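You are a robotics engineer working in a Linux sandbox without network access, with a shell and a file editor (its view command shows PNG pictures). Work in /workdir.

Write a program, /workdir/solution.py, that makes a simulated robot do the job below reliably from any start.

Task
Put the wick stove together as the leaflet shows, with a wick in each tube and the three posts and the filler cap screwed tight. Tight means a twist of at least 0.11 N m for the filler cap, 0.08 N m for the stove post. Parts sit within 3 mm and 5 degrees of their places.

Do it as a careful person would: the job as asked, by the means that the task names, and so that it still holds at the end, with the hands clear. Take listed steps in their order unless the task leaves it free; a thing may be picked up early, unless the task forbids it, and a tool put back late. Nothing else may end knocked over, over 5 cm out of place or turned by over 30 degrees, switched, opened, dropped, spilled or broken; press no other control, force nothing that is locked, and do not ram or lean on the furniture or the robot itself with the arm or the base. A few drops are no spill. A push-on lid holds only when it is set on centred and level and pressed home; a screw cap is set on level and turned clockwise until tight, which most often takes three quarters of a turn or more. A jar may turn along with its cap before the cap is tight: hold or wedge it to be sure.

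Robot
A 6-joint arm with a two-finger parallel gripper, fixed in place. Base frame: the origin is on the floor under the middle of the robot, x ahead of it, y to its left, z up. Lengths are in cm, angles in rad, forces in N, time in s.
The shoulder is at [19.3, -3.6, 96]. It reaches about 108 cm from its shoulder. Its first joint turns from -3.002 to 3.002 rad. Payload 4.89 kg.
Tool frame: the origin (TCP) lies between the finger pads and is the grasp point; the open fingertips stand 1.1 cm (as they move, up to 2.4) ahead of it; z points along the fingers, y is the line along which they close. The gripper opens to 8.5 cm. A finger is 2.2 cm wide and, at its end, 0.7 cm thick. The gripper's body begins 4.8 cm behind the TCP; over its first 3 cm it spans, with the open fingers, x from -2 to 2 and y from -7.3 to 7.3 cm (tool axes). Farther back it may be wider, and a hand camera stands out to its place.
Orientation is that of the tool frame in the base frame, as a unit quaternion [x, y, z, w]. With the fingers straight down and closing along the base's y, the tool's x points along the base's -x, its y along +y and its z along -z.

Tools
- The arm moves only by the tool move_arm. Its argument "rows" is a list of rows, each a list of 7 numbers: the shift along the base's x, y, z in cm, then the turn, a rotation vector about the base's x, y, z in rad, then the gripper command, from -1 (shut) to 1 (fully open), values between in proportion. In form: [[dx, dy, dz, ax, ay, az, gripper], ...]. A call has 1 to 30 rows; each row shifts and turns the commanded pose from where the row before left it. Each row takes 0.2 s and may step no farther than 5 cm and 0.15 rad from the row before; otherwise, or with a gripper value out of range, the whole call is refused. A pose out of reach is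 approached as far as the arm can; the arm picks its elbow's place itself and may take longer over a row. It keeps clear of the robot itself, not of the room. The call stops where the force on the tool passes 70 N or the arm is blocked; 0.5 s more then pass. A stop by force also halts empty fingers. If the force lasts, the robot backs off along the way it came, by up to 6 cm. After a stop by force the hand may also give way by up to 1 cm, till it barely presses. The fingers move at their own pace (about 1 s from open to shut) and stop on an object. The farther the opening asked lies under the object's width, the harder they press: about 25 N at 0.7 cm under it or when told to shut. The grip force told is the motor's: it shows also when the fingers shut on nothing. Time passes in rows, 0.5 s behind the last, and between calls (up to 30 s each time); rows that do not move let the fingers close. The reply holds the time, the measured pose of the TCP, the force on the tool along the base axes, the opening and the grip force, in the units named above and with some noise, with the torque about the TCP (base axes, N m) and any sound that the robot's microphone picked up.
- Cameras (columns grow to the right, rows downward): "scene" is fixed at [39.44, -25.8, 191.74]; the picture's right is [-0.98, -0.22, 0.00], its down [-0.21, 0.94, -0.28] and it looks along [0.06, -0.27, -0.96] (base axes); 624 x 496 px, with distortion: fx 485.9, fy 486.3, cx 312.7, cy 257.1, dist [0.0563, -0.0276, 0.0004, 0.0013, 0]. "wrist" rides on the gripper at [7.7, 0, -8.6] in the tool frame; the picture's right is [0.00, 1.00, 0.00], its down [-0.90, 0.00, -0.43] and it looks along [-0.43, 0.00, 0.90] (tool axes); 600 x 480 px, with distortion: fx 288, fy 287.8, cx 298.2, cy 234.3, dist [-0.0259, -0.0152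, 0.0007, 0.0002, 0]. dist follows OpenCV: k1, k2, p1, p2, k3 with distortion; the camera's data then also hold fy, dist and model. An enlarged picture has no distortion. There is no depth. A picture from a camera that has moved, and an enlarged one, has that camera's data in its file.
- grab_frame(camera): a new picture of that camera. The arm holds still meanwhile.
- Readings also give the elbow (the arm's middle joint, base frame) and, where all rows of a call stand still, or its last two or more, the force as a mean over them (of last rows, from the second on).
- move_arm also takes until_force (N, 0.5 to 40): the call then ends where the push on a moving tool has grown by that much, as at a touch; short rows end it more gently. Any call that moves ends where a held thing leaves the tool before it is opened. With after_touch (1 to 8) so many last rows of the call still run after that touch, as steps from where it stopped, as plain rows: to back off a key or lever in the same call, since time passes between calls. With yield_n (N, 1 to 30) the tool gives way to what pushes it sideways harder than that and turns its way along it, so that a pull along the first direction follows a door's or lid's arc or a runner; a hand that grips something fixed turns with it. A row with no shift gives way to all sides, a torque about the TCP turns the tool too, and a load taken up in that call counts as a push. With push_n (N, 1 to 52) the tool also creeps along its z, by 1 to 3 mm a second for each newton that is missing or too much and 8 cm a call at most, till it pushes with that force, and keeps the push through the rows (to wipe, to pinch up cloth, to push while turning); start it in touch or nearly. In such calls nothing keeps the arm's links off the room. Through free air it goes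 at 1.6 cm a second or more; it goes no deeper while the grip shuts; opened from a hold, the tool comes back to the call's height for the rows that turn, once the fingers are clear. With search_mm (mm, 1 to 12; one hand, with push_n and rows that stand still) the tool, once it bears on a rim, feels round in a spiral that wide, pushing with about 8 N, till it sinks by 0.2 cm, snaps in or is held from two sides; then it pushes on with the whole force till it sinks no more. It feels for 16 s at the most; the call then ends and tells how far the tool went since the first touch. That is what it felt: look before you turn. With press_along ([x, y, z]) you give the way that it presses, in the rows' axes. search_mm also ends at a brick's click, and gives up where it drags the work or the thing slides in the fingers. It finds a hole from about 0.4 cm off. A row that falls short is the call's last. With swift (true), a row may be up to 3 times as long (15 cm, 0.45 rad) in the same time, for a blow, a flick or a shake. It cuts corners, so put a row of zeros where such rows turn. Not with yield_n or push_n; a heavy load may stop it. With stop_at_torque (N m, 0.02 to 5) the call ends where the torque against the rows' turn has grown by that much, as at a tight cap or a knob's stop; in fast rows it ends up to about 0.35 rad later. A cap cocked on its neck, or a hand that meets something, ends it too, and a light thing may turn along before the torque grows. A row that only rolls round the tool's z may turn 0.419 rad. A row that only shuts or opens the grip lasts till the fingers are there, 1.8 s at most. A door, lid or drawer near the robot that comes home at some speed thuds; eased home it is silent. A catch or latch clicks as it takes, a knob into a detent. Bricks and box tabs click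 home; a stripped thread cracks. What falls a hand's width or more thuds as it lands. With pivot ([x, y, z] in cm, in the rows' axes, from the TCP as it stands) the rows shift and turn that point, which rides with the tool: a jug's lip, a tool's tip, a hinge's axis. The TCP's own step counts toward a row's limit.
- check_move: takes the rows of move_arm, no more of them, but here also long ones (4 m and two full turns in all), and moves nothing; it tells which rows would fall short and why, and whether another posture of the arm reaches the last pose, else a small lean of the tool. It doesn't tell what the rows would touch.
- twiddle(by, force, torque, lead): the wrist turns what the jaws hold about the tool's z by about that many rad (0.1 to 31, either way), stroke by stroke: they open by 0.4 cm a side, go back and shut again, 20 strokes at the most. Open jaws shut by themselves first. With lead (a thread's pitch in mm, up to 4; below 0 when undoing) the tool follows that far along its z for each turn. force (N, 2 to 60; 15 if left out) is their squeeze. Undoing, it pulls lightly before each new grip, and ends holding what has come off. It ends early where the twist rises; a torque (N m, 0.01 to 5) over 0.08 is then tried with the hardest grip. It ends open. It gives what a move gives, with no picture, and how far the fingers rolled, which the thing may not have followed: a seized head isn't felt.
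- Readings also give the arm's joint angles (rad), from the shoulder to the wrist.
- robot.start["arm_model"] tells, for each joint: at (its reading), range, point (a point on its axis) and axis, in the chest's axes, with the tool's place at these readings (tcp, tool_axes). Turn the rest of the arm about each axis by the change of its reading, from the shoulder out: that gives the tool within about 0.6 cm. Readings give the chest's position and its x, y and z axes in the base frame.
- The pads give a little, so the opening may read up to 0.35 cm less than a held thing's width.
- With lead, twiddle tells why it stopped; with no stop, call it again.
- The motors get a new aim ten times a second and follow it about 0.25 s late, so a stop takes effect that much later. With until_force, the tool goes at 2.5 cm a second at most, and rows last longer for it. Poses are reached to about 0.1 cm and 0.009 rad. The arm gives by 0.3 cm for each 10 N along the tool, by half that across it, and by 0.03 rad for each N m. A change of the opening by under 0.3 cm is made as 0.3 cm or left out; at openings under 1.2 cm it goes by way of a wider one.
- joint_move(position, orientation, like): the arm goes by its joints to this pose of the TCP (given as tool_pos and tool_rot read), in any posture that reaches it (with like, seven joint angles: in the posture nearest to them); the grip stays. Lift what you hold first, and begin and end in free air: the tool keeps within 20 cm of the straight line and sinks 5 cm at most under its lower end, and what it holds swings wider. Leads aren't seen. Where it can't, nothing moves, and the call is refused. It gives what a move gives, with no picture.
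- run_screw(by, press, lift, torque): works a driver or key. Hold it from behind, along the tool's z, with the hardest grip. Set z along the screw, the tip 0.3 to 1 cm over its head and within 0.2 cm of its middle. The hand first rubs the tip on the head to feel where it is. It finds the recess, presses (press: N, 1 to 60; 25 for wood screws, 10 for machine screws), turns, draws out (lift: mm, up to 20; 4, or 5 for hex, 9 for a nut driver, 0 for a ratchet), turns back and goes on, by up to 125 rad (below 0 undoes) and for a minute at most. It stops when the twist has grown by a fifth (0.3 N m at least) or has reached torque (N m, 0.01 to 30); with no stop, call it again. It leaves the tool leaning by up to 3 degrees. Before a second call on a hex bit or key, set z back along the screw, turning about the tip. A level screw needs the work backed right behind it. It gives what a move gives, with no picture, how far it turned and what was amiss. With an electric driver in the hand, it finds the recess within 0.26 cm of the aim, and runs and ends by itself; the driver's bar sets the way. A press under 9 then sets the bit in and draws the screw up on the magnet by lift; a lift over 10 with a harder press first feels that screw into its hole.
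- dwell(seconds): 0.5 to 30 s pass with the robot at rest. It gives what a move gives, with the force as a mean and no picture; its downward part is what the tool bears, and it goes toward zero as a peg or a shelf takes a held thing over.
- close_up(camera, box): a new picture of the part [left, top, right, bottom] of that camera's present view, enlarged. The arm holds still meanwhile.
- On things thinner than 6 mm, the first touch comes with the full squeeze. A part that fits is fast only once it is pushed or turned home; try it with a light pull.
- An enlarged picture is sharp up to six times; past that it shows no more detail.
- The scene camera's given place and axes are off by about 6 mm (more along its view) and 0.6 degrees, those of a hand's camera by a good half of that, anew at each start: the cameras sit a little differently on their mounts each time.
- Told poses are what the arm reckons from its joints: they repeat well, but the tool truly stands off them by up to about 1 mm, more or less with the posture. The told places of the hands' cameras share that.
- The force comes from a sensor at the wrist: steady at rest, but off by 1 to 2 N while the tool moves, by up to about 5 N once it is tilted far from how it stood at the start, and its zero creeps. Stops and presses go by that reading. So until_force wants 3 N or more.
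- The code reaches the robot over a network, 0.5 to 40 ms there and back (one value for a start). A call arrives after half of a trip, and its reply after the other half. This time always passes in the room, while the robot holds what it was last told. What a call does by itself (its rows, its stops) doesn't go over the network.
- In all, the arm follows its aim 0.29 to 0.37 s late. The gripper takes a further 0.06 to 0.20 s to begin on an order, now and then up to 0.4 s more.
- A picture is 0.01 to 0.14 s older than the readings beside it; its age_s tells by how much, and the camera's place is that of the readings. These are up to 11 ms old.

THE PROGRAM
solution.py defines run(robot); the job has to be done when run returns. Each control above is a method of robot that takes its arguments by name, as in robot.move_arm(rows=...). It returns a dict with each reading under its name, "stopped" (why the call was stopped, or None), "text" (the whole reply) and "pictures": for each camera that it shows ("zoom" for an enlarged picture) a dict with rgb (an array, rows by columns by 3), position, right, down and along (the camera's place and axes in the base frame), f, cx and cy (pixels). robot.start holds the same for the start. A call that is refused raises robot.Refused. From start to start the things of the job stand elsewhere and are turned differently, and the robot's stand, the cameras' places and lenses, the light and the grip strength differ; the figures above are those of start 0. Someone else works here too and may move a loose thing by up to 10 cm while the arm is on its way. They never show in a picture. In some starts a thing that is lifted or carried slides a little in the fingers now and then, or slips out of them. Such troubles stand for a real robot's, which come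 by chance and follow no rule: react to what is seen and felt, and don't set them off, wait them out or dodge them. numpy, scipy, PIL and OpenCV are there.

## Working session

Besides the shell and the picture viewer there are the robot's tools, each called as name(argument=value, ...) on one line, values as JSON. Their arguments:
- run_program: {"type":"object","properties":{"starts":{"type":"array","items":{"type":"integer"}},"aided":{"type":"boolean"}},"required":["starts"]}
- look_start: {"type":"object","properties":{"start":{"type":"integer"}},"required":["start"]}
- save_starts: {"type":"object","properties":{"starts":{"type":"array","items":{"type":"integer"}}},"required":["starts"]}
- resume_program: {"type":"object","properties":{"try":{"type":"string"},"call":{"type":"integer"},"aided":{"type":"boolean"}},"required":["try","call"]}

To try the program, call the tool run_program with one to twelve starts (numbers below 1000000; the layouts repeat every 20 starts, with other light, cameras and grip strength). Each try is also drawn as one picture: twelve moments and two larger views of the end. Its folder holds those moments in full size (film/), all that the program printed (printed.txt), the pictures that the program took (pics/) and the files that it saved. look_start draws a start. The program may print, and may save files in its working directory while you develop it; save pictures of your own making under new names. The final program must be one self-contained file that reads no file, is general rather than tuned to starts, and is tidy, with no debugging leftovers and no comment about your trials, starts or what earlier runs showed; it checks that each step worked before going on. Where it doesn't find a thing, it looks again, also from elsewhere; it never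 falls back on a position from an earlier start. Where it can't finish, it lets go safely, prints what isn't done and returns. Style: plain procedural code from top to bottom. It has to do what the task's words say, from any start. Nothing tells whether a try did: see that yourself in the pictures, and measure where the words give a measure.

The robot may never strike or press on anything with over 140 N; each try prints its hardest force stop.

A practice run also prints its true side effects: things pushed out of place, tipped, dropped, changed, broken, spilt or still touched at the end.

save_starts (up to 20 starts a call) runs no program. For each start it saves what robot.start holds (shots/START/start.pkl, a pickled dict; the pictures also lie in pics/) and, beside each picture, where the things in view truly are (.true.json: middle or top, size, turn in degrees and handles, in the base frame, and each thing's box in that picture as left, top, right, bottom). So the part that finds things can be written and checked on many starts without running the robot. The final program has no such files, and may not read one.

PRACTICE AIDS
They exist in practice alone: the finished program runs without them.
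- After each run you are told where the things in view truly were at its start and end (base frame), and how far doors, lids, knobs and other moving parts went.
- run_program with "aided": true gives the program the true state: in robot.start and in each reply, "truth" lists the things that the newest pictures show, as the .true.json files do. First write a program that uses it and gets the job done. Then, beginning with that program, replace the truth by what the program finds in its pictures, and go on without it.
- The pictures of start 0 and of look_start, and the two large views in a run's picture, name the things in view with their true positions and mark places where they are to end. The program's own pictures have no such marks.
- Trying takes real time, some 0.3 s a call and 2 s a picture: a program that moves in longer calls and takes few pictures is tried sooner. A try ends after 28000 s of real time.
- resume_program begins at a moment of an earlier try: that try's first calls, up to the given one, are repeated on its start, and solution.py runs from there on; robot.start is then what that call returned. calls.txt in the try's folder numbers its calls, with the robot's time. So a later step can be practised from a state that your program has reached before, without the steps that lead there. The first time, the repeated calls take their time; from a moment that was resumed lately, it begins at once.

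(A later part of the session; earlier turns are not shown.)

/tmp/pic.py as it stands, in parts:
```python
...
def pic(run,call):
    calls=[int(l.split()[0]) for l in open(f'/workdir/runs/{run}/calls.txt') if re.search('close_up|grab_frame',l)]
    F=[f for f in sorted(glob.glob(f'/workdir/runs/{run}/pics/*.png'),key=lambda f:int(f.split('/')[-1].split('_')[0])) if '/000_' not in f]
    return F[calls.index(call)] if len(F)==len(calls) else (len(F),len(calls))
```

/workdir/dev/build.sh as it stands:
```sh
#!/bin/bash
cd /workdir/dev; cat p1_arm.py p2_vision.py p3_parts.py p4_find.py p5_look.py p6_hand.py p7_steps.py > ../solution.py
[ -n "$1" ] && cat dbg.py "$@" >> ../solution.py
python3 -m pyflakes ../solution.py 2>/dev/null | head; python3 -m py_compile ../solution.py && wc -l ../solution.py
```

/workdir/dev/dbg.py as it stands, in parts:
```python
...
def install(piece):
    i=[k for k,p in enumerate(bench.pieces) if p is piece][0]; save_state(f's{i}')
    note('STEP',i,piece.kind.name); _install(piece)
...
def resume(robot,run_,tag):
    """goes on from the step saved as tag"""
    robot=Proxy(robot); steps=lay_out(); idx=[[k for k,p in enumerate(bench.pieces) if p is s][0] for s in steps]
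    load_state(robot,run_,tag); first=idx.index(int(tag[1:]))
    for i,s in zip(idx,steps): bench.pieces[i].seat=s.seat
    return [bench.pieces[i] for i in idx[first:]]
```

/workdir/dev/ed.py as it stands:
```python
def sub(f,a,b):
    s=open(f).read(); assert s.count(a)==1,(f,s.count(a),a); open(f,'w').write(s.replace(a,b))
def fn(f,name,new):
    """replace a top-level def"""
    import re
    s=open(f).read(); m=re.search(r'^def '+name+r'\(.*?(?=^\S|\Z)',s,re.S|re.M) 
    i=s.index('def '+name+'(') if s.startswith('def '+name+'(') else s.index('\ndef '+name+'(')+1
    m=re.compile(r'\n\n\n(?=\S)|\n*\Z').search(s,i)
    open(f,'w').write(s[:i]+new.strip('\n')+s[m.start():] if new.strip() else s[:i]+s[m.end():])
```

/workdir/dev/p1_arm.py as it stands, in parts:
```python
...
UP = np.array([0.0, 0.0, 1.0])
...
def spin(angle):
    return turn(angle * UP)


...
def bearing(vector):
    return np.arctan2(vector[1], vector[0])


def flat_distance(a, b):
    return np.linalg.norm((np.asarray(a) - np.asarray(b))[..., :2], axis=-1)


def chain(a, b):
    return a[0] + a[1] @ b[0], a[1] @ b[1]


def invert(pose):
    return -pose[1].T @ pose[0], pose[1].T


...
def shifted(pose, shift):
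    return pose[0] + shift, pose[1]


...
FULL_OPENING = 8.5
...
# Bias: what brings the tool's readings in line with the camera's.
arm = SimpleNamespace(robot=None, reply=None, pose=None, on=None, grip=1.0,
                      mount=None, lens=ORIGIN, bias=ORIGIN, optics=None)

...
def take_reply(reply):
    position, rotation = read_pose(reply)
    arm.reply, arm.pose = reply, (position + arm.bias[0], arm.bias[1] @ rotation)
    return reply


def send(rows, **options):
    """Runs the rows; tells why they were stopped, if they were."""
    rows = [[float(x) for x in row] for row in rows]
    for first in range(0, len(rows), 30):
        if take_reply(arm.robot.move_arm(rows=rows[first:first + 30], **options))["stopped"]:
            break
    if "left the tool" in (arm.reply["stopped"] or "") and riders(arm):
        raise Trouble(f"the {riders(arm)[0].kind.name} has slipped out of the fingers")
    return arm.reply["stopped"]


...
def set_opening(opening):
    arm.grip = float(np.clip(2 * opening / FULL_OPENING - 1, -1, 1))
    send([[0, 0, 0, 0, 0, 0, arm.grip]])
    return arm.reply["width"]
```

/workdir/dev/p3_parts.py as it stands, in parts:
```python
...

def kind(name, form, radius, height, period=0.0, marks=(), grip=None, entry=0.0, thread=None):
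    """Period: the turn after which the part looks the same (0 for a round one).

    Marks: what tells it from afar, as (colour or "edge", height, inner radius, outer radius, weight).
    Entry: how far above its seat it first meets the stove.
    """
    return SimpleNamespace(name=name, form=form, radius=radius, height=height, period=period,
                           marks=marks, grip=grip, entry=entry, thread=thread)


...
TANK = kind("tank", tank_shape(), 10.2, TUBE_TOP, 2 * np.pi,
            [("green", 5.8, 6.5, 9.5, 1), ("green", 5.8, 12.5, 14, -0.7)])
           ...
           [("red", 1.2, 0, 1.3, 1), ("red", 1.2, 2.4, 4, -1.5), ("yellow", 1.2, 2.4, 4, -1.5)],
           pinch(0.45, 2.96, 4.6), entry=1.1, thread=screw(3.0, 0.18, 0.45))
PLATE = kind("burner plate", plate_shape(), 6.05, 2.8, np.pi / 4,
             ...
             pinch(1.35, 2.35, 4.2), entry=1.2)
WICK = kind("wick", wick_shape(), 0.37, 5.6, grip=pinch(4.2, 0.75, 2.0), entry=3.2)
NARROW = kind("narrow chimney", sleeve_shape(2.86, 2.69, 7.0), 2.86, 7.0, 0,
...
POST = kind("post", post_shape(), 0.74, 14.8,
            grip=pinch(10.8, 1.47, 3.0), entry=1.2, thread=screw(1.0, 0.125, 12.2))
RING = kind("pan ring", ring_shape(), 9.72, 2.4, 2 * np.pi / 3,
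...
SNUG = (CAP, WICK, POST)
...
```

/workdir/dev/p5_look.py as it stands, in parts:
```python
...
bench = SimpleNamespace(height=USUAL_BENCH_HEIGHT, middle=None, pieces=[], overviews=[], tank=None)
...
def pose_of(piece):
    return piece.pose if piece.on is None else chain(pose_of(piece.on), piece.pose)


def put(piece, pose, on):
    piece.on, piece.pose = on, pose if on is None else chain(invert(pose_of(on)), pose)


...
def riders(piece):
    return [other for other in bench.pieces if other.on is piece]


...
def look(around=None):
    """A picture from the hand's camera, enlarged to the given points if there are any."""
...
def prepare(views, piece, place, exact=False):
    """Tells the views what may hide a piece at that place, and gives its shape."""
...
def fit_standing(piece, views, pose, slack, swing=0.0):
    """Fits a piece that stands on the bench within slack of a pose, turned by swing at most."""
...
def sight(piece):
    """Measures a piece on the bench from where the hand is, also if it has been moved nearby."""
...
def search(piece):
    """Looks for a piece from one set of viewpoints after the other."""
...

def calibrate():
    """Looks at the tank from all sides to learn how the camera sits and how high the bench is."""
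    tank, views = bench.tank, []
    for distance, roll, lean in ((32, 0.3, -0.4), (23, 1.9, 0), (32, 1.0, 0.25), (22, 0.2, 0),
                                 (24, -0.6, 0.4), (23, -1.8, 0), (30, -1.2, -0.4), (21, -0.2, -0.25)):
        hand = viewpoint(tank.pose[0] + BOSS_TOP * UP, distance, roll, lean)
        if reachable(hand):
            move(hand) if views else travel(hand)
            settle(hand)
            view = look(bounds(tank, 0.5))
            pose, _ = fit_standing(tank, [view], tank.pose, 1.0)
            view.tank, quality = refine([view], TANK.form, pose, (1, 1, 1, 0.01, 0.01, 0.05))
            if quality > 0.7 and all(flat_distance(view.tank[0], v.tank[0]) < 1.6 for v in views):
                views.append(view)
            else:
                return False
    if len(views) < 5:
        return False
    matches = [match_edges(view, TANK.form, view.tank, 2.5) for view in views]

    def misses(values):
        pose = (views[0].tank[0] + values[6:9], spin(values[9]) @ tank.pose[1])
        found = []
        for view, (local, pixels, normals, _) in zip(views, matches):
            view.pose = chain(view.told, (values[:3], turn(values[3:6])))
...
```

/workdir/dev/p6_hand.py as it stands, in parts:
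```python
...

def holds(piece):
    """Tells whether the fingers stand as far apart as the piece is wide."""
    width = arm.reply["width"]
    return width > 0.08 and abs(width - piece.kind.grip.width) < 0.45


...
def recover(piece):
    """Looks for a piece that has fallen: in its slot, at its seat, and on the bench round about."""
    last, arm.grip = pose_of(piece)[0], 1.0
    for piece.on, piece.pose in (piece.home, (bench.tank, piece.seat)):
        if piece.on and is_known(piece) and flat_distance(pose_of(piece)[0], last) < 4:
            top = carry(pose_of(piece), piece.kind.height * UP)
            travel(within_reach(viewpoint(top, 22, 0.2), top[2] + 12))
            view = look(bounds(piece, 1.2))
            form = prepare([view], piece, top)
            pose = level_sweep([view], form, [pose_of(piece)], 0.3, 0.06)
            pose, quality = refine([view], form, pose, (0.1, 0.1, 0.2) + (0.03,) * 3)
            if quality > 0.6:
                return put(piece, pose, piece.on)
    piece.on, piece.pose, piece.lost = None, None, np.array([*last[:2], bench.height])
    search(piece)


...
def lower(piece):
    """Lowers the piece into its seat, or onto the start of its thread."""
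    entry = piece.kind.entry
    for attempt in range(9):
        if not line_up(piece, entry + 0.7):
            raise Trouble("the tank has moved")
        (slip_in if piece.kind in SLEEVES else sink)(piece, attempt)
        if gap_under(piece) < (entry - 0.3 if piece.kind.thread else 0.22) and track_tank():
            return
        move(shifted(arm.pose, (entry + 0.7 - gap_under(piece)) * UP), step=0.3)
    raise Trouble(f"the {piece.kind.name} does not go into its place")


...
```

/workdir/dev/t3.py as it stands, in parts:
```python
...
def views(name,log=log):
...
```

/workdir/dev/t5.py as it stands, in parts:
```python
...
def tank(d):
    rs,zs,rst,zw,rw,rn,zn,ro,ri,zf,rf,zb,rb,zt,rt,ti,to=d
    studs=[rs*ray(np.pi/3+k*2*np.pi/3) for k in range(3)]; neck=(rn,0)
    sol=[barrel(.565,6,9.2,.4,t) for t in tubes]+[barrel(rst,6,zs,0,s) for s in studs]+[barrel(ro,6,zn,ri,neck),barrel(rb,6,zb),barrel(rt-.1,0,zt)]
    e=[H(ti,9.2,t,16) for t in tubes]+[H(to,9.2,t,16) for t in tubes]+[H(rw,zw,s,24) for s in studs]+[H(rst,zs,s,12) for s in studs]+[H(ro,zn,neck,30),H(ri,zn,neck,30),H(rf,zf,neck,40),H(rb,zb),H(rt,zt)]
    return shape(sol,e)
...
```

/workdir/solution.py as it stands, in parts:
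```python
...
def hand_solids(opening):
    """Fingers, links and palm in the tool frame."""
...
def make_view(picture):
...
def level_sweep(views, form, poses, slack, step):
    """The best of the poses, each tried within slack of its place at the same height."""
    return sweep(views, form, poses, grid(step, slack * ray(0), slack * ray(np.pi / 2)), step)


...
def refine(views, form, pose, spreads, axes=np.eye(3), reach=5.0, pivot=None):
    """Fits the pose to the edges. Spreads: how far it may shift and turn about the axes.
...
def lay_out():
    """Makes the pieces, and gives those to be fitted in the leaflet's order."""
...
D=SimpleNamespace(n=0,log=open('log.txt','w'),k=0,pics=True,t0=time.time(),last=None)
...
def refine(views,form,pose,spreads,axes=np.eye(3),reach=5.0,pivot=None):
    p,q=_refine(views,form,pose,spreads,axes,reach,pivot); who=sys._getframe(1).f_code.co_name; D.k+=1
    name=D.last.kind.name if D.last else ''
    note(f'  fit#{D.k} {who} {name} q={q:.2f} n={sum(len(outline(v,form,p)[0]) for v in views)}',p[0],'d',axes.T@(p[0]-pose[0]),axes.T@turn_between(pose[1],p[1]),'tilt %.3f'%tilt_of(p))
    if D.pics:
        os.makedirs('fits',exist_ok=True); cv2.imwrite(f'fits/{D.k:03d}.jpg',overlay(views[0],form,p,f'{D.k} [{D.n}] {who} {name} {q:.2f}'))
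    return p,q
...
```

```bash
cd /workdir/dev; cat > /tmp/e.py <<'EOF'
import sys; sys.path.insert(0,'/workdir/dev')
from ed import *
# explicit slip flag
sub('p1_arm.py','on=None, grip=1.0,\n','on=None, grip=1.0, slipped=False,\n')
sub('p1_arm.py','''and riders(arm):
        raise''','''and riders(arm):
        arm.slipped = True
        raise''')
sub('p1_arm.py','''    arm.grip = float(np.clip(2 * opening / FULL_OPENING - 1, -1, 1))
    send([[0, 0, 0, 0, 0, 0, arm.grip]])
    return arm.reply["width"]
''','''    arm.grip, arm.slipped = float(np.clip(2 * opening / FULL_OPENING - 1, -1, 1)), False
    send([[0, 0, 0, 0, 0, 0, arm.grip]])
''')
fn('p6_hand.py','holds','''
def holds(piece):
    """Tells whether the fingers have lost nothing, and stand as far apart as the piece is wide."""
    return not arm.slipped and abs(arm.reply["width"] - piece.kind.grip.width) < 0.45
''')
# gap at which a part may be let go
sub('p3_parts.py','grip=None, entry=0.0, thread=None):','grip=None, entry=0.0, gap=0.22, thread=None):')
sub('p3_parts.py','''    Entry: how far above its seat it first meets the stove.
''','''    Entry: how far above its seat it first meets the stove. Gap: how far above it it may be let go.
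''')
sub('p3_parts.py','entry=entry, thread=thread)','entry=entry, gap=gap, thread=thread)')
sub('p3_parts.py','entry=1.1, thread','entry=1.1, gap=0.8, thread')
sub('p3_parts.py','entry=3.2)','entry=3.2, gap=0.9)')
sub('p3_parts.py','entry=1.2, thread','entry=1.2, gap=0.9, thread')
sub('p6_hand.py','(entry - 0.3 if piece.kind.thread else 0.22)','piece.kind.gap')
sub('p6_hand.py','''            if quality > 0.6:
                return put(piece, pose, piece.on)
''','''            if quality > 0.6:
                if piece.kind not in SNUG or abs(pose[0][2] - pose_of(piece)[0][2]) > 0.6:
                    put(piece, pose, piece.on)
                return
''')
# calibration
sub('p5_look.py','''def calibrate():''','''def fit_tank_freely(view, swing):
    """Fits the tank in a view whose camera may be well off its told place, also along its line of sight."""
    place, rotation = bench.tank.pose
    form = prepare([view], bench.tank, place)
    poses = [(place + depth * view.pose[1][:, 2], spin(angle) @ rotation)
             for depth in np.linspace(-2, 2, 7) for angle in np.arange(-swing, swing + 0.01, 0.04)]
    pose = level_sweep([view], form, poses, 2.0, 0.25)
    for _ in range(2):
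        pose, quality = refine([view], form, pose, (1, 1, 1, 0.01, 0.01, 0.05))
    return pose, quality


def calibrate():''')
sub('p5_look.py','''            pose, _ = fit_standing(tank, [view], tank.pose, 1.0)
            view.tank, quality = refine([view], TANK.form, pose, (1, 1, 1, 0.01, 0.01, 0.05))
            if quality > 0.7 and all(flat_distance(view.tank[0], v.tank[0]) < 1.6 for v in views):
                views.append(view)
            else:
                return False
''','''            view.tank, quality = fit_tank_freely(view, 0.04 if views else np.pi)
            if quality > 0.65:
                views.append(view)
                tank.pose = (tank.pose[0], spin(bearing(view.tank[1][:, 0])))
''')
EOF
python3 /tmp/e.py; grep -n "set_opening(" p[1-7]*.py; cd ..; dev/build.sh e0.py; cat > /tmp/t.py <<'EOF'
import sys,json,pickle,os,time,glob,re
sys.path.insert(0,'/workdir/dev'); os.chdir('/tmp')
exec(open('/workdir/solution.py').read())
from pic import pic
D.pics=False; lay_out()
for d in ['053_start55','053_start40','053_start45','042_start39','040_start31','042_start25']:
    L=open(f'/workdir/runs/{d}/log.txt').read()
    st=json.load(open(f'/workdir/runs/{d}/pics/000_wrist.json'))
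    p=np.array(re.search(r'IDENTIFY tank \(array\(\[(.*?)\]',L).group(1).split(','),float)
    bench.tank.pose=(p,np.eye(3)); out=[]
    for k,(call,q0) in enumerate(re.findall(r'\[(\d+)\] +fit#\d+ calibrate tank q=(\S+)',L)):
        f=pic(d,int(call)); c=json.load(open(f[:-4]+'.json')); c['rgb']=cv2.imread(f)[...,::-1]
        v=make_view(c); mount=(np.array([7.684,0.006,-8.607]),np.array([[0,1,0],[-.9026,0,-.4305],[-.4305,0,.9026]]).T)
        v.hand=(chain(v.told,invert(mount)),hand_solids(8.5)); t=time.time()
        pose,q=fit_tank_freely(v,.04 if k else np.pi); bench.tank.pose=(p,spin(bearing(pose[1][:,0])))
        out.append(f'{q0}>{q:.2f} z{pose[0][2]:.1f}'+('' if k else ' yaw %.0f %.0fs'%(np.degrees(bearing(pose[1][:,0])),time.time()-t)))
    print(d,' | '.join(out))
EOF
python3 /tmp/t.py
```

```text
p1_arm.py:186:def set_opening(opening):
p6_hand.py:176:    set_opening(piece.kind.grip.opening)
p6_hand.py:218:        set_opening(0)
p6_hand.py:396:        set_opening(0.75)
p6_hand.py:399:        set_opening(piece.kind.grip.width + 0.8)
p6_hand.py:468:        set_opening(0)
1613 ../solution.py
053_start55 0.49>0.98 z71.6 yaw 127 9s | 0.57>0.98 z71.6 | 0.50>0.98 z71.6 | 0.54>0.98 z71.6
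053_start40 0.99>0.99 z73.2 yaw 137 7s | 0.96>0.97 z73.1 | 0.99>0.99 z73.1 | 0.92>0.92 z73.0 | 0.99>0.99 z73.1 | 1.00>1.00 z73.2 | 1.00>1.00 z73.2
053_start45 1.00>1.00 z72.9 yaw 136 6s | 0.98>0.98 z72.8 | 0.94>0.94 z72.8 | 0.98>0.98 z72.9 | 0.92>0.92 z72.8 | 0.99>0.99 z72.9 | 1.00>1.00 z72.9 | 1.00>1.00 z72.9
042_start39 1.00>1.00 z72.9 yaw 154 7s | 0.99>0.99 z73.0 | 0.97>0.97 z73.0 | 0.99>0.99 z73.0 | 0.92>0.92 z73.0 | 0.99>0.99 z73.0 | 1.00>1.00 z72.9 | 1.00>1.00 z72.9
040_start31 0.98>0.98 z73.3 yaw 131 7s | 0.94>0.94 z73.2 | 0.99>0.99 z73.3 | 0.94>0.94 z73.1 | 0.99>0.99 z73.3 | 1.00>1.00 z73.4 | 1.00>1.00 z73.4
042_start25 1.00>1.00 z72.8 yaw 136 7s | 0.99>0.99 z72.7 | 0.95>0.95 z72.8 | 0.99>0.99 z72.8 | 0.89>0.89 z72.7 | 0.99>0.99 z72.7 | 1.00>1.00 z72.8 | 1.00>1.00 z72.8
```

```bash
cd /workdir/dev; cat > e53.py <<'EOF'
def run(robot):
    left=resume(robot,'053_start42','s11'); n=left[0]; take_reply(robot.start); arm.slipped=True
    n.home=(n.on,n.pose); put(n,shifted(pose_of(n),10*UP),arm)
    try: install(n); install(left[1]); print('installed')
    except Trouble as t: print('FAILED',t)
    look()
EOF
./build.sh e53.py
```

```text
1619 ../solution.py
```

resume_program(try="053_start42", call=141)

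```text
start 42: the program ran to its end; ended at 343 s after 60 calls; force stops 0; side effects: none; picture: runs/054_start42/film.png
truly, at the start (base frame, cm): stove tank middle [57.3, -50.7, 77.6], turned -141.0 degrees; burner plate middle [78.7, -43.6, 74.4], turned -142.0 degrees; stiff wick middle [67.2, -20.4, 76.3], turned -133.0 degrees; stiff wick middle [64.7, -23.0, 76.3], turned -133.0 degrees; stiff wick middle [62.3, -25.6, 76.3], turned -133.0 degrees; stiff wick middle [59.8, -28.3, 76.3], turned -133.0 degrees; stiff wick middle [70.0, -23.0, 76.3], turned -133.0 degrees; stiff wick middle [67.5, -25.6, 76.3], turned -133.0 degrees; stiff wick middle [65.0, -28.2, 76.3], turned -133.0 degrees; stiff wick middle [62.6, -30.9, 76.3], turned -133.0 degrees; narrow chimney middle [80.5, -10.7, 76.5], turned -70.0 degrees; middle chimney middle [47.4, -66.0, 77.4], turned -132.0 degrees; green jacket middle [43.2, -79.6, 78.3], turned 44.0 degrees; flame spreader middle [25.0, -78.7, 74.5], turned -124.0 degrees; pan ring middle [88.7, -27.9, 74.2], turned -115.0 degrees; filler cap middle [36.9, -44.4, 73.8], turned -64.0 degrees
truly, at the end (base frame, cm): stove tank middle [57.3, -50.7, 77.6], turned -141.0 degrees; burner plate middle [57.2, -50.8, 82.4], turned 129.0 degrees; stiff wick middle [67.2, -20.4, 76.3], turned -133.0 degrees; stiff wick middle [64.7, -23.0, 76.3], turned -133.0 degrees; stiff wick middle [62.3, -25.6, 76.3], turned -133.0 degrees; stiff wick middle [53.8, -51.8, 81.8], turned 174.0 degrees; stiff wick middle [70.0, -23.0, 76.3], turned -133.0 degrees; stiff wick middle [67.5, -25.6, 76.3], turned -133.0 degrees; stiff wick middle [55.5, -54.0, 81.8], turned 17.0 degrees; stiff wick middle [54.1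, -49.0, 81.8], turned -80.0 degrees; narrow chimney middle [80.5, -10.7, 76.5], turned -70.0 degrees; middle chimney middle [47.4, -66.0, 77.4], turned -132.0 degrees; green jacket middle [43.2, -79.6, 78.3], turned 44.0 degrees; flame spreader middle [25.0, -78.7, 74.5], turned -124.0 degrees; pan ring middle [88.7, -27.9, 74.2], turned -115.0 degrees; filler cap middle [52.3, -44.5, 80.1], turned 8.0 degrees
installed
```

```bash
cd /workdir; grep "recover\|SINK\|SITS\|TROUBLE\|check_hold" runs/054_start42/log.txt | cut -c1-170; sed -n '/STEP 5 burner/,/STEP 10/p' runs/053_start47/log.txt | grep "TROUBLE\|recover\|IDENT\|SINK\|SITS\|left the" | cut -c1-170
```

```text
[134]   fit#1 recover wick q=0.96 n=56 [ 59.61  -28.379  73.537] d [-0.063  0.046  0.238] [ 0.002 -0.    -0.   ] tilt 0.002
[143]   fit#3 check_hold wick q=0.94 n=64 [ 59.658 -28.463  77.249] d [ 0.141  0.02  -0.   ] [-0.     0.001  0.   ] tilt 0.001
[148]   fit#4 check_hold wick q=0.98 n=65 [ 53.745 -51.97   86.444] d [ 0.013 -0.017 -0.018] [ 0.003  0.001 -0.   ] tilt 0.010
[151]   fit#6 check_hold wick q=0.92 n=65 [ 53.696 -51.786  82.67 ] d [ 0.012 -0.003 -0.017] [ 0.  0. -0.] tilt 0.001
[154] SINK wick attempt 0 gap 0.05 off [ 0.009 -0.036]
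[160] SITS_RIGHT wick True [0. 0. 0.]
[172]   fit#15 check_hold wick q=0.92 n=65 [ 65.001 -28.37   77.226] d [ 0.003 -0.061 -0.002] [0.008 0.004 0.001] tilt 0.010
[177]   fit#16 check_hold wick q=0.88 n=65 [ 55.423 -54.119  86.455] d [ 0.006  0.037 -0.025] [-0.008  0.     0.   ] tilt 0.006
[180]   fit#18 check_hold wick q=0.91 n=65 [ 55.507 -54.066  82.671] d [ 0.008  0.001 -0.012] [-0.  0. -0.] tilt 0.002
[183] SINK wick attempt 0 gap 0.02 off [0.026 0.047]
[189] SITS_RIGHT wick True [0. 0. 0.]
[95]   move_arm {} 16 z 86.87 F [-0.2, 0.5, -0.2] T [-0.07, 0.0, -0.01] w 0.0 stopped in row 10: the held thing left the tool; the commanded pose is now the measured one
[95] TROUBLE the burner plate has slipped out of the fingers
[102] IDENTIFY burner plate (array([ 80.871, -46.159,  72.919]), np.float64(0.0))
[126] SINK burner plate attempt 0 gap -0.03 off [ 0.07  -0.035]
[132] SITS_RIGHT burner plate True [-0.049 -0.044 -0.018]
```

```bash
cd /workdir; dev/build.sh e0.py; mkdir -p bak/055; cp dev/p[1-7]*.py bak/055/
```

```text
1613 ../solution.py
```

run_program(starts=[56,57,58,59,60,61,62,63,64,65,66,67])

```text
start 56: the program ran to its end; ended at 1233 s after 574 calls; force stops 0; side effects: none; picture: runs/055_start56/film.png
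truly, at the start (base frame, cm): stove tank middle [53.0, -54.3, 77.6], turned -136.0 degrees; burner plate middle [71.3, -43.8, 74.4], turned -148.0 degrees; stiff wick middle [64.7, -28.2, 76.3], turned -136.0 degrees; stiff wick middle [62.2, -30.7, 76.3], turned -136.0 degrees; stiff wick middle [59.6, -33.2, 76.3], turned -136.0 degrees; stiff wick middle [57.0, -35.7, 76.3], turned -136.0 degrees; stiff wick middle [67.4, -30.9, 76.3], turned -136.0 degrees; stiff wick middle [64.8, -33.4, 76.3], turned -136.0 degrees; stiff wick middle [62.2, -35.9, 76.3], turned -136.0 degrees; stiff wick middle [59.6, -38.4, 76.3], turned -136.0 degrees; narrow chimney middle [70.0, -15.6, 76.5], turned 20.0 degrees; middle chimney middle [40.8, -66.2, 77.4], turned -131.0 degrees; green jacket middle [38.5, -83.8, 78.3], turned -119.0 degrees; flame spreader middle [19.2, -84.8, 74.5], turned 77.0 degrees; pan ring middle [83.5, -26.6, 74.2], turned -124.0 degrees; filler cap middle [21.3, -59.1, 73.8], turned 71.0 degrees
truly, at the end (base frame, cm): stove tank middle [53.0, -54.3, 77.6], turned -136.0 degrees; burner plate middle [53.0, -54.2, 82.4], turned 179.0 degrees; stiff wick middle [51.6, -50.9, 81.8], turned -61.0 degrees; stiff wick middle [56.5, -52.9, 81.8], turned -89.0 degrees; stiff wick middle [49.6, -55.6, 81.8], turned 151.0 degrees; stiff wick middle [56.4, -55.6, 81.8], turned -121.0 degrees; stiff wick middle [49.6, -52.8, 81.8], turned -105.0 degrees; narrow chimney middle [53.0, -54.2, 84.9], turned -56.0 degrees; middle chimney middle [53.0, -54.1, 85.8], turned -116.0 degrees; green jacket middle [53.0, -54.2, 86.7], turned 0.0 degrees; flame spreader middle [52.9, -54.2, 89.1], turned -119.0 degrees; pan ring middle [53.0, -54.2, 94.1], turned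 -135.0 degrees; filler cap middle [47.4, -48.5, 80.1], turned -34.0 degrees; stove post middle [55.2, -46.4, 86.7], turned -85.0 degrees; stove post middle [58.7, -60.1, 86.7], turned 157.0 degrees; stove post middle [45.1, -56.3, 86.7], turned 3.0 degrees

start 57: the program ran to its end; ended at 1189 s after 600 calls; force stops 0; side effects: none; picture: runs/055_start57/film.png
truly, at the start (base frame, cm): stove tank middle [46.1, -57.1, 77.6], turned -132.0 degrees; burner plate middle [68.1, -44.5, 74.4], turned -125.0 degrees; stiff wick middle [60.9, -31.3, 76.3], turned -138.0 degrees; stiff wick middle [58.3, -33.7, 76.3], turned -138.0 degrees; stiff wick middle [55.6, -36.1, 76.3], turned -138.0 degrees; stiff wick middle [52.9, -38.6, 76.3], turned -138.0 degrees; stiff wick middle [63.5, -34.1, 76.3], turned -138.0 degrees; stiff wick middle [60.8, -36.5, 76.3], turned -138.0 degrees; stiff wick middle [58.1, -39.0, 76.3], turned -138.0 degrees; stiff wick middle [55.5, -41.4, 76.3], turned -138.0 degrees; narrow chimney middle [63.2, -20.3, 76.5], turned 160.0 degrees; middle chimney middle [52.6, -79.8, 77.4], turned -89.0 degrees; green jacket middle [30.5, -94.9, 78.3], turned 131.0 degrees; flame spreader middle [16.4, -81.4, 74.5], turned -107.0 degrees; pan ring middle [84.6, -30.8, 74.2], turned -140.0 degrees; filler cap middle [54.4, -28.5, 73.8], turned 81.0 degrees
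truly, at the end (base frame, cm): stove tank middle [45.6, -57.5, 77.6], turned -139.0 degrees; burner plate middle [45.6, -57.5, 82.4], turned -94.0 degrees; stiff wick middle [44.4, -54.0, 81.8], turned 175.0 degrees; stiff wick middle [49.0, -56.4, 81.8], turned -155.0 degrees; stiff wick middle [46.7, -61.0, 81.8], turned 177.0 degrees; stiff wick middle [42.2, -55.9, 81.8], turned -108.0 degrees; narrow chimney middle [45.6, -57.5, 84.9], turned 82.0 degrees; middle chimney middle [45.6, -57.4, 85.8], turned -167.0 degrees; green jacket middle [45.6, -57.5, 86.7], turned -128.0 degrees; flame spreader middle [45.5, -57.5, 89.1], turned 9.0 degrees; pan ring middle [45.5, -57.6, 94.1], turned -138.0 degrees; filler cap middle [40.3, -51.5, 80.1], turned 18.0 degrees; stove post middle [48.2, -49.7, 86.7], turned 168.0 degrees; stove post middle [51.0, -63.7, 86.7], turned 65.0 degrees; stove post middle [37.5, -59.1, 86.7], turned -27.0 degrees; post block middle [26.4, -70.5, 74.4], turned -147.0 degrees

start 58: the program ran to its end; ended at 1144 s after 561 calls; force stops 0; side effects: none; picture: runs/055_start58/film.png
truly, at the start (base frame, cm): stove tank middle [57.9, -58.6, 77.6], turned -132.0 degrees; burner plate middle [82.8, -52.3, 74.4], turned -137.0 degrees; stiff wick middle [67.9, -30.7, 76.3], turned -126.0 degrees; stiff wick middle [65.8, -33.6, 76.3], turned -126.0 degrees; stiff wick middle [63.7, -36.5, 76.3], turned -126.0 degrees; stiff wick middle [61.6, -39.5, 76.3], turned -126.0 degrees; stiff wick middle [71.0, -32.9, 76.3], turned -126.0 degrees; stiff wick middle [68.9, -35.8, 76.3], turned -126.0 degrees; stiff wick middle [66.8, -38.8, 76.3], turned -126.0 degrees; stiff wick middle [64.7, -41.7, 76.3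], turned -126.0 degrees; narrow chimney middle [73.8, -24.8, 76.5], turned 67.0 degrees; middle chimney middle [46.4, -81.2, 77.4], turned -33.0 degrees; green jacket middle [33.4, -95.4, 78.3], turned -169.0 degrees; flame spreader middle [15.7, -84.5, 74.5], turned -157.0 degrees; pan ring middle [92.3, -30.8, 74.2], turned -135.0 degrees; filler cap middle [33.3, -63.0, 73.8], turned 96.0 degrees
truly, at the end (base frame, cm): stove tank middle [57.8, -58.5, 77.6], turned -132.0 degrees; burner plate middle [58.0, -58.5, 82.4], turned -133.0 degrees; stiff wick middle [56.2, -55.2, 81.8], turned 153.0 degrees; stiff wick middle [59.4, -61.9, 81.8], turned -71.0 degrees; narrow chimney middle [58.0, -58.5, 84.9], turned -21.0 degrees; middle chimney middle [57.8, -58.4, 85.8], turned 44.0 degrees; green jacket middle [57.9, -58.5, 86.7], turned 174.0 degrees; flame spreader middle [58.0, -58.6, 89.1], turned -128.0 degrees; pan ring middle [57.8, -58.4, 94.1], turned -132.0 degrees; filler cap middle [51.9, -53.1, 80.1], turned 71.0 degrees; stove post middle [59.6, -50.5, 86.7], turned -157.0 degrees; stove post middle [63.9, -64.0, 86.7], turned -68.0 degrees; stove post middle [50.0, -61.0, 86.7], turned -25.0 degrees

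start 59: the program ran to its end; ended at 1207 s after 567 calls; force stops 0; side effects: none; picture: runs/055_start59/film.png
truly, at the start (base frame, cm): stove tank middle [55.7, -46.5, 77.6], turned -117.0 degrees; burner plate middle [71.7, -30.0, 74.4], turned -130.0 degrees; stiff wick middle [65.2, -13.9, 76.3], turned -140.0 degrees; stiff wick middle [62.4, -16.2, 76.3], turned -140.0 degrees; stiff wick middle [59.6, -18.5, 76.3], turned -140.0 degrees; stiff wick middle [56.8, -20.8, 76.3], turned -140.0 degrees; stiff wick middle [67.6, -16.8, 76.3], turned -140.0 degrees; stiff wick middle [64.8, -19.1, 76.3], turned -140.0 degrees; stiff wick middle [62.0, -21.4, 76.3], turned -140.0 degrees; stiff wick middle [59.3, -23.7, 76.3], turned -140.0 degrees; narrow chimney middle [75.7, -8.2, 76.5], turned -21.0 degrees; middle chimney middle [39.5, -62.5, 77.4], turned -39.0 degrees; green jacket middle [43.0, -80.7, 78.3], turned -136.0 degrees; flame spreader middle [19.4, -65.1, 74.5], turned 119.0 degrees; pan ring middle [88.7, -20.9, 74.2], turned -115.0 degrees; filler cap middle [28.9, -47.2, 73.8], turned -135.0 degrees
truly, at the end (base frame, cm): stove tank middle [55.7, -46.3, 77.6], turned -117.0 degrees; burner plate middle [55.7, -46.3, 82.4], turned -163.0 degrees; stiff wick middle [53.3, -43.6, 81.8], turned 169.0 degrees; stiff wick middle [58.1, -49.2, 81.8], turned 153.0 degrees; narrow chimney middle [55.7, -46.3, 84.9], turned -124.0 degrees; middle chimney middle [55.7, -46.2, 85.8], turned -37.0 degrees; green jacket middle [55.7, -46.3, 86.7], turned -104.0 degrees; flame spreader middle [55.6, -46.2, 89.1], turned -133.0 degrees; pan ring middle [55.6, -46.4, 94.1], turned -116.0 degrees; filler cap middle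 [48.5, -42.8, 80.1], turned 138.0 degrees; stove post middle [55.2, -38.2, 86.7], turned 140.0 degrees; stove post middle [63.0, -50.0, 86.7], turned 124.0 degrees; stove post middle [48.8, -50.9, 86.7], turned -3.0 degrees

start 60: the program ran to its end; ended at 1182 s after 560 calls; force stops 0; side effects: none; picture: runs/055_start60/film.png
truly, at the start (base frame, cm): stove tank middle [46.3, -61.0, 77.6], turned -133.0 degrees; burner plate middle [60.8, -46.9, 74.4], turned -138.0 degrees; stiff wick middle [56.3, -29.4, 76.3], turned -142.0 degrees; stiff wick middle [53.4, -31.6, 76.3], turned -142.0 degrees; stiff wick middle [50.6, -33.8, 76.3], turned -142.0 degrees; stiff wick middle [47.7, -36.0, 76.3], turned -142.0 degrees; stiff wick middle [58.6, -32.4, 76.3], turned -142.0 degrees; stiff wick middle [55.8, -34.6, 76.3], turned -142.0 degrees; stiff wick middle [52.9, -36.8, 76.3], turned -142.0 degrees; stiff wick middle [50.1, -39.0, 76.3], turned -142.0 degrees; narrow chimney middle [64.5, -25.6, 76.5], turned -162.0 degrees; middle chimney middle [31.8, -73.2, 77.4], turned -134.0 degrees; green jacket middle [29.6, -96.9, 78.3], turned -94.0 degrees; flame spreader middle [8.0, -85.4, 74.5], turned -5.0 degrees; pan ring middle [78.1, -38.5, 74.2], turned -115.0 degrees; filler cap middle [54.2, -84.0, 73.8], turned -68.0 degrees
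truly, at the end (base frame, cm): stove tank middle [46.3, -61.0, 77.6], turned -133.0 degrees; burner plate middle [46.3, -61.2, 82.4], turned -179.0 degrees; stiff wick middle [44.7, -57.6, 81.8], turned -104.0 degrees; stiff wick middle [47.6, -57.6, 81.8], turned -178.0 degrees; stiff wick middle [49.8, -62.4, 81.8], turned -164.0 degrees; stiff wick middle [45.0, -64.5, 81.8], turned -57.0 degrees; stiff wick middle [42.8, -59.7, 81.8], turned -147.0 degrees; narrow chimney middle [46.3, -61.2, 84.9], turned -161.0 degrees; middle chimney middle [46.3, -61.0, 85.8], turned -89.0 degrees; green jacket middle [46.3, -61.1, 86.7], turned 12.0 degrees; flame spreader middle [46.4, -61.3, 89.1], turned -18.0 degrees; pan ring middle [46.3, -61.0, 94.1], turned -133.0 degrees; filler cap middle [40.4, -55.5, 80.1], turned -2.0 degrees; stove post middle [48.2, -53.0, 86.7], turned -111.0 degrees; stove post middle [52.2, -66.7, 86.7], turned 143.0 degrees; stove post middle [38.4, -63.4, 86.7], turned -25.0 degrees

start 61: the program ran to its end; ended at 1229 s after 605 calls; force stops 0; side effects: none; picture: runs/055_start61/film.png
truly, at the start (base frame, cm): stove tank middle [58.4, -54.0, 77.6], turned -136.0 degrees; burner plate middle [76.8, -42.1, 74.4], turned -136.0 degrees; stiff wick middle [69.4, -26.6, 76.3], turned -132.0 degrees; stiff wick middle [67.0, -29.3, 76.3], turned -132.0 degrees; stiff wick middle [64.6, -32.0, 76.3], turned -132.0 degrees; stiff wick middle [62.1, -34.6, 76.3], turned -132.0 degrees; stiff wick middle [72.2, -29.2, 76.3], turned -132.0 degrees; stiff wick middle [69.8, -31.8, 76.3], turned -132.0 degrees; stiff wick middle [67.4, -34.5, 76.3], turned -132.0 degrees; stiff wick middle [65.0, -37.2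, 76.3], turned -132.0 degrees; narrow chimney middle [77.5, -18.1, 76.5], turned 171.0 degrees; middle chimney middle [48.9, -71.6, 77.4], turned -141.0 degrees; green jacket middle [71.0, -81.5, 78.3], turned 85.0 degrees; flame spreader middle [26.6, -76.0, 74.5], turned -77.0 degrees; pan ring middle [93.0, -30.3, 74.2], turned -119.0 degrees; filler cap middle [34.3, -55.9, 73.8], turned 76.0 degrees
truly, at the end (base frame, cm): stove tank middle [57.9, -54.3, 77.6], turned -140.0 degrees; burner plate middle [58.0, -54.3, 82.4], turned 85.0 degrees; stiff wick middle [54.4, -55.4, 81.8], turned 114.0 degrees; stiff wick middle [61.3, -56.0, 81.8], turned -141.0 degrees; stiff wick middle [54.7, -52.6, 81.8], turned -94.0 degrees; narrow chimney middle [58.0, -54.4, 84.9], turned 76.0 degrees; middle chimney middle [57.9, -54.3, 85.8], turned -55.0 degrees; green jacket middle [58.0, -54.3, 86.7], turned 20.0 degrees; flame spreader middle [58.0, -54.4, 89.1], turned -95.0 degrees; pan ring middle [58.0, -54.3, 94.1], turned 100.0 degrees; filler cap middle [52.8, -48.1, 80.1], turned 123.0 degrees; stove post middle [60.8, -46.6, 86.7], turned 139.0 degrees; stove post middle [63.2, -60.6, 86.7], turned -165.0 degrees; stove post middle [49.8, -55.7, 86.7], turned 33.0 degrees
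[376] the flame spreader has slipped out of the fingers

start 62: the program ran to its end; ended at 1247 s after 632 calls; force stops 0; side effects: none; picture: runs/055_start62/film.png
truly, at the start (base frame, cm): stove tank middle [57.3, -50.7, 77.6], turned -141.0 degrees; burner plate middle [78.7, -43.6, 74.4], turned -142.0 degrees; stiff wick middle [67.2, -20.4, 76.3], turned -133.0 degrees; stiff wick middle [64.7, -23.0, 76.3], turned -133.0 degrees; stiff wick middle [62.3, -25.6, 76.3], turned -133.0 degrees; stiff wick middle [59.8, -28.3, 76.3], turned -133.0 degrees; stiff wick middle [70.0, -23.0, 76.3], turned -133.0 degrees; stiff wick middle [67.5, -25.6, 76.3], turned -133.0 degrees; stiff wick middle [65.0, -28.2, 76.3], turned -133.0 degrees; stiff wick middle [62.6, -30.9, 76.3], turned -133.0 degrees; narrow chimney middle [80.5, -10.7, 76.5], turned -70.0 degrees; middle chimney middle [47.4, -66.0, 77.4], turned -132.0 degrees; green jacket middle [43.2, -79.6, 78.3], turned 44.0 degrees; flame spreader middle [25.0, -78.7, 74.5], turned -124.0 degrees; pan ring middle [88.7, -27.9, 74.2], turned -115.0 degrees; filler cap middle [36.9, -44.4, 73.8], turned -64.0 degrees
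truly, at the end (base frame, cm): stove tank middle [57.3, -50.7, 77.6], turned -141.0 degrees; burner plate middle [57.3, -50.8, 82.4], turned -141.0 degrees; stiff wick middle [56.3, -47.2, 81.8], turned -96.0 degrees; stiff wick middle [58.3, -54.3, 81.8], turned 159.0 degrees; narrow chimney middle [57.3, -50.8, 84.9], turned -71.0 degrees; middle chimney middle [57.3, -50.6, 85.8], turned -47.0 degrees; green jacket middle [57.2, -50.8, 86.7], turned 111.0 degrees; flame spreader middle [57.3, -50.7, 89.1], turned -31.0 degrees; pan ring middle [57.2, -50.7, 94.1], turned -141.0 degrees; stove post middle [60.3, -43.0, 86.7], turned 129.0 degrees; stove post middle [62.4, -57.1, 86.7], turned 62.0 degrees; stove post middle [49.2, -51.9, 86.7], turned -42.0 degrees
[84] the burner plate has slipped out of the fingers
[401] the middle chimney has slipped in the fingers
[593] the pan ring has slipped out of the fingers

start 63: the program ran to its end; ended at 1225 s after 576 calls; force stops 0; side effects: none; picture: runs/055_start63/film.png
truly, at the start (base frame, cm): stove tank middle [45.8, -55.2, 77.6], turned -141.0 degrees; burner plate middle [67.6, -47.2, 74.4], turned -125.0 degrees; stiff wick middle [59.1, -29.2, 76.3], turned -132.0 degrees; stiff wick middle [56.7, -31.9, 76.3], turned -132.0 degrees; stiff wick middle [54.3, -34.5, 76.3], turned -132.0 degrees; stiff wick middle [51.8, -37.2, 76.3], turned -132.0 degrees; stiff wick middle [61.9, -31.8, 76.3], turned -132.0 degrees; stiff wick middle [59.5, -34.4, 76.3], turned -132.0 degrees; stiff wick middle [57.1, -37.1, 76.3], turned -132.0 degrees; stiff wick middle [54.6, -39.8, 76.3], turned -132.0 degrees; narrow chimney middle [65.0, -24.0, 76.5], turned -43.0 degrees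; middle chimney middle [57.7, -78.9, 77.4], turned -117.0 degrees; green jacket middle [19.4, -84.5, 78.3], turned 14.0 degrees; flame spreader middle [6.8, -77.1, 74.5], turned -63.0 degrees; pan ring middle [82.1, -33.4, 74.2], turned -125.0 degrees; filler cap middle [35.3, -71.5, 73.8], turned -18.0 degrees
truly, at the end (base frame, cm): stove tank middle [45.7, -55.1, 77.6], turned -142.0 degrees; burner plate middle [45.8, -55.1, 82.4], turned -97.0 degrees; stiff wick middle [44.7, -51.5, 81.8], turned -141.0 degrees; stiff wick middle [48.9, -56.9, 81.8], turned -127.0 degrees; stiff wick middle [42.5, -53.3, 81.8], turned -158.0 degrees; narrow chimney middle [45.9, -55.1, 84.9], turned -140.0 degrees; middle chimney middle [45.7, -55.1, 85.8], turned -5.0 degrees; green jacket middle [45.9, -55.1, 86.7], turned 23.0 degrees; flame spreader middle [45.9, -55.2, 89.1], turned -71.0 degrees; pan ring middle [45.8, -55.1, 94.1], turned -142.0 degrees; filler cap middle [40.8, -48.8, 80.1], turned -58.0 degrees; stove post middle [48.8, -47.4, 86.7], turned 167.0 degrees; stove post middle [50.8, -61.5, 86.7], turned 120.0 degrees; stove post middle [37.6, -56.3, 86.7], turned -57.0 degrees

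start 64: the program ran to its end; ended at 1146 s after 558 calls; force stops 0; side effects: none; picture: runs/055_start64/film.png
truly, at the start (base frame, cm): stove tank middle [56.0, -55.8, 77.6], turned -133.0 degrees; burner plate middle [73.8, -45.3, 74.4], turned -120.0 degrees; stiff wick middle [67.0, -25.5, 76.3], turned -139.0 degrees; stiff wick middle [64.3, -27.8, 76.3], turned -139.0 degrees; stiff wick middle [61.6, -30.2, 76.3], turned -139.0 degrees; stiff wick middle [58.9, -32.6, 76.3], turned -139.0 degrees; stiff wick middle [69.5, -28.3, 76.3], turned -139.0 degrees; stiff wick middle [66.8, -30.7, 76.3], turned -139.0 degrees; stiff wick middle [64.1, -33.1, 76.3], turned -139.0 degrees; stiff wick middle [61.4, -35.4, 76.3], turned -139.0 degrees; narrow chimney middle [76.5, -23.7, 76.5], turned 43.0 degrees; middle chimney middle [45.4, -72.5, 77.4], turned -134.0 degrees; green jacket middle [36.2, -90.9, 78.3], turned 168.0 degrees; flame spreader middle [24.1, -77.1, 74.5], turned 74.0 degrees; pan ring middle [91.0, -33.5, 74.2], turned -122.0 degrees; filler cap middle [34.2, -55.1, 73.8], turned 3.0 degrees
truly, at the end (base frame, cm): stove tank middle [56.0, -55.7, 77.6], turned -134.0 degrees; burner plate middle [56.1, -55.8, 82.4], turned -178.0 degrees; stiff wick middle [59.5, -57.1, 81.8], turned -164.0 degrees; stiff wick middle [52.6, -54.4, 81.8], turned -103.0 degrees; narrow chimney middle [56.2, -55.9, 84.9], turned -15.0 degrees; middle chimney middle [56.1, -55.8, 85.8], turned -162.0 degrees; green jacket middle [56.2, -55.8, 86.7], turned 125.0 degrees; flame spreader middle [56.2, -55.9, 89.1], turned 46.0 degrees; pan ring middle [56.0, -55.6, 94.1], turned -134.0 degrees; filler cap middle [50.2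, -50.2, 80.1], turned -10.0 degrees; stove post middle [58.0, -47.8, 86.7], turned 102.0 degrees; stove post middle [62.0, -61.4, 86.7], turned -85.0 degrees; stove post middle [48.2, -58.1, 86.7], turned 49.0 degrees

start 65: the program ran to its end; ended at 1188 s after 571 calls; force stops 0; side effects: none; picture: runs/055_start65/film.png
truly, at the start (base frame, cm): stove tank middle [50.9, -57.1, 77.6], turned -134.0 degrees; burner plate middle [69.7, -50.0, 74.4], turned -136.0 degrees; stiff wick middle [54.4, -32.2, 76.3], turned -126.0 degrees; stiff wick middle [52.3, -35.1, 76.3], turned -126.0 degrees; stiff wick middle [59.6, -31.5, 76.3], turned -126.0 degrees; stiff wick middle [57.5, -34.4, 76.3], turned -126.0 degrees; stiff wick middle [55.3, -37.4, 76.3], turned -126.0 degrees; narrow chimney middle [69.1, -19.4, 76.5], turned 102.0 degrees; middle chimney middle [37.5, -70.7, 77.4], turned -135.0 degrees; green jacket middle [44.0, -84.4, 78.3], turned -26.0 degrees; flame spreader middle [17.2, -79.3, 74.5], turned -108.0 degrees; pan ring middle [81.9, -31.7, 74.2], turned -126.0 degrees; filler cap middle [7.8, -75.8, 73.8], turned -36.0 degrees; stove post middle [28.6, -64.2, 80.9], turned -124.0 degrees; stove post middle [25.8, -68.4, 80.9], turned -124.0 degrees; stove post middle [23.0, -72.5, 80.9], turned -124.0 degrees
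truly, at the end (base frame, cm): stove tank middle [50.8, -57.1, 77.6], turned -135.0 degrees; burner plate middle [50.7, -57.1, 82.4], turned 180.0 degrees; stiff wick middle [49.3, -53.7, 81.8], turned -134.0 degrees; stiff wick middle [52.2, -60.5, 81.8], turned 165.0 degrees; stiff wick middle [47.4, -55.7, 81.8], turned -104.0 degrees; narrow chimney middle [50.7, -57.0, 84.9], turned -18.0 degrees; middle chimney middle [50.7, -57.0, 85.8], turned -75.0 degrees; green jacket middle [50.7, -57.1, 86.7], turned -100.0 degrees; flame spreader middle [50.6, -56.9, 89.1], turned -153.0 degrees; pan ring middle [50.7, -57.1, 94.1], turned -135.0 degrees; filler cap middle [45.1, -51.4, 80.1], turned -32.0 degrees; stove post middle [52.9, -49.1, 86.7], turned -124.0 degrees; stove post middle [56.6, -62.9, 86.7], turned 133.0 degrees; stove post middle [42.9, -59.2, 86.7], turned -23.0 degrees

start 66: the program ran to its end; ended at 1203 s after 588 calls; force stops 0; side effects: none; picture: runs/055_start66/film.png
truly, at the start (base frame, cm): stove tank middle [48.5, -57.9, 77.6], turned -128.0 degrees; burner plate middle [64.8, -46.1, 74.4], turned -136.0 degrees; stiff wick middle [59.8, -27.4, 76.3], turned -140.0 degrees; stiff wick middle [57.1, -29.7, 76.3], turned -140.0 degrees; stiff wick middle [54.3, -32.1, 76.3], turned -140.0 degrees; stiff wick middle [51.6, -34.4, 76.3], turned -140.0 degrees; stiff wick middle [62.3, -30.3, 76.3], turned -140.0 degrees; stiff wick middle [59.5, -32.6, 76.3], turned -140.0 degrees; stiff wick middle [56.8, -35.0, 76.3], turned -140.0 degrees; stiff wick middle [54.0, -37.3, 76.3], turned -140.0 degrees; narrow chimney middle [64.4, -21.5, 76.5], turned -143.0 degrees; middle chimney middle [33.8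, -71.3, 77.4], turned 18.0 degrees; green jacket middle [21.3, -86.6, 78.3], turned -109.0 degrees; flame spreader middle [56.7, -75.2, 74.5], turned -151.0 degrees; pan ring middle [81.6, -35.0, 74.2], turned -115.0 degrees; filler cap middle [16.9, -64.0, 73.8], turned 66.0 degrees
truly, at the end (base frame, cm): stove tank middle [48.5, -57.8, 77.6], turned -129.0 degrees; burner plate middle [48.4, -57.8, 82.4], turned -174.0 degrees; stiff wick middle [46.7, -54.6, 81.8], turned 96.0 degrees; stiff wick middle [52.1, -58.8, 81.8], turned -158.0 degrees; stiff wick middle [44.9, -56.8, 81.8], turned 82.0 degrees; narrow chimney middle [48.4, -57.9, 84.9], turned -138.0 degrees; middle chimney middle [48.2, -57.8, 85.8], turned 7.0 degrees; green jacket middle [48.4, -57.8, 86.7], turned -114.0 degrees; flame spreader middle [48.5, -57.9, 89.1], turned -86.0 degrees; pan ring middle [48.5, -57.8, 94.1], turned -129.0 degrees; filler cap middle [42.2, -52.8, 80.1], turned 30.0 degrees; stove post middle [49.7, -49.7, 86.7], turned 160.0 degrees; stove post middle [54.9, -62.9, 86.7], turned 149.0 degrees; stove post middle [40.9, -60.8, 86.7], turned 16.0 degrees

start 67: the program ran to its end; ended at 1159 s after 569 calls; force stops 0; side effects: none; picture: runs/055_start67/film.png
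truly, at the start (base frame, cm): stove tank middle [59.9, -54.4, 77.6], turned -137.0 degrees; burner plate middle [80.8, -46.0, 74.4], turned -125.0 degrees; stiff wick middle [71.0, -22.9, 76.3], turned -137.0 degrees; stiff wick middle [68.3, -25.3, 76.3], turned -137.0 degrees; stiff wick middle [65.7, -27.8, 76.3], turned -137.0 degrees; stiff wick middle [63.1, -30.2, 76.3], turned -137.0 degrees; stiff wick middle [73.6, -25.7, 76.3], turned -137.0 degrees; stiff wick middle [70.9, -28.1, 76.3], turned -137.0 degrees; stiff wick middle [68.3, -30.6, 76.3], turned -137.0 degrees; stiff wick middle [65.6, -33.0, 76.3], turned -137.0 degrees; narrow chimney middle [79.7, -13.4, 76.5], turned 50.0 degrees; middle chimney middle [49.8, -72.5, 77.4], turned -107.0 degrees; green jacket middle [36.0, -82.8, 78.3], turned -50.0 degrees; flame spreader middle [22.3, -76.3, 74.5], turned 117.0 degrees; pan ring middle [94.6, -28.0, 74.2], turned -28.0 degrees; filler cap middle [70.5, -71.8, 73.8], turned -58.0 degrees
truly, at the end (base frame, cm): stove tank middle [59.9, -54.4, 77.6], turned -138.0 degrees; burner plate middle [59.8, -54.4, 82.4], turned 177.0 degrees; stiff wick middle [63.4, -53.1, 81.8], turned -123.0 degrees; stiff wick middle [63.3, -55.9, 81.8], turned -124.0 degrees; stiff wick middle [56.5, -52.8, 81.8], turned -47.0 degrees; narrow chimney middle [59.8, -54.4, 84.9], turned -58.0 degrees; middle chimney middle [59.7, -54.4, 85.8], turned -125.0 degrees; green jacket middle [59.8, -54.4, 86.7], turned -68.0 degrees; flame spreader middle [59.8, -54.4, 89.1], turned 144.0 degrees; pan ring middle [59.9, -54.4, 94.1], turned -138.0 degrees; filler cap middle [54.5, -48.5, 80.1], turned -44.0 degrees; stove post middle [62.4, -46.6, 86.7],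 turned -69.0 degrees; stove post middle [65.4, -60.4, 86.7], turned -26.0 degrees; stove post middle [51.9, -56.1, 86.7], turned -38.0 degrees
```

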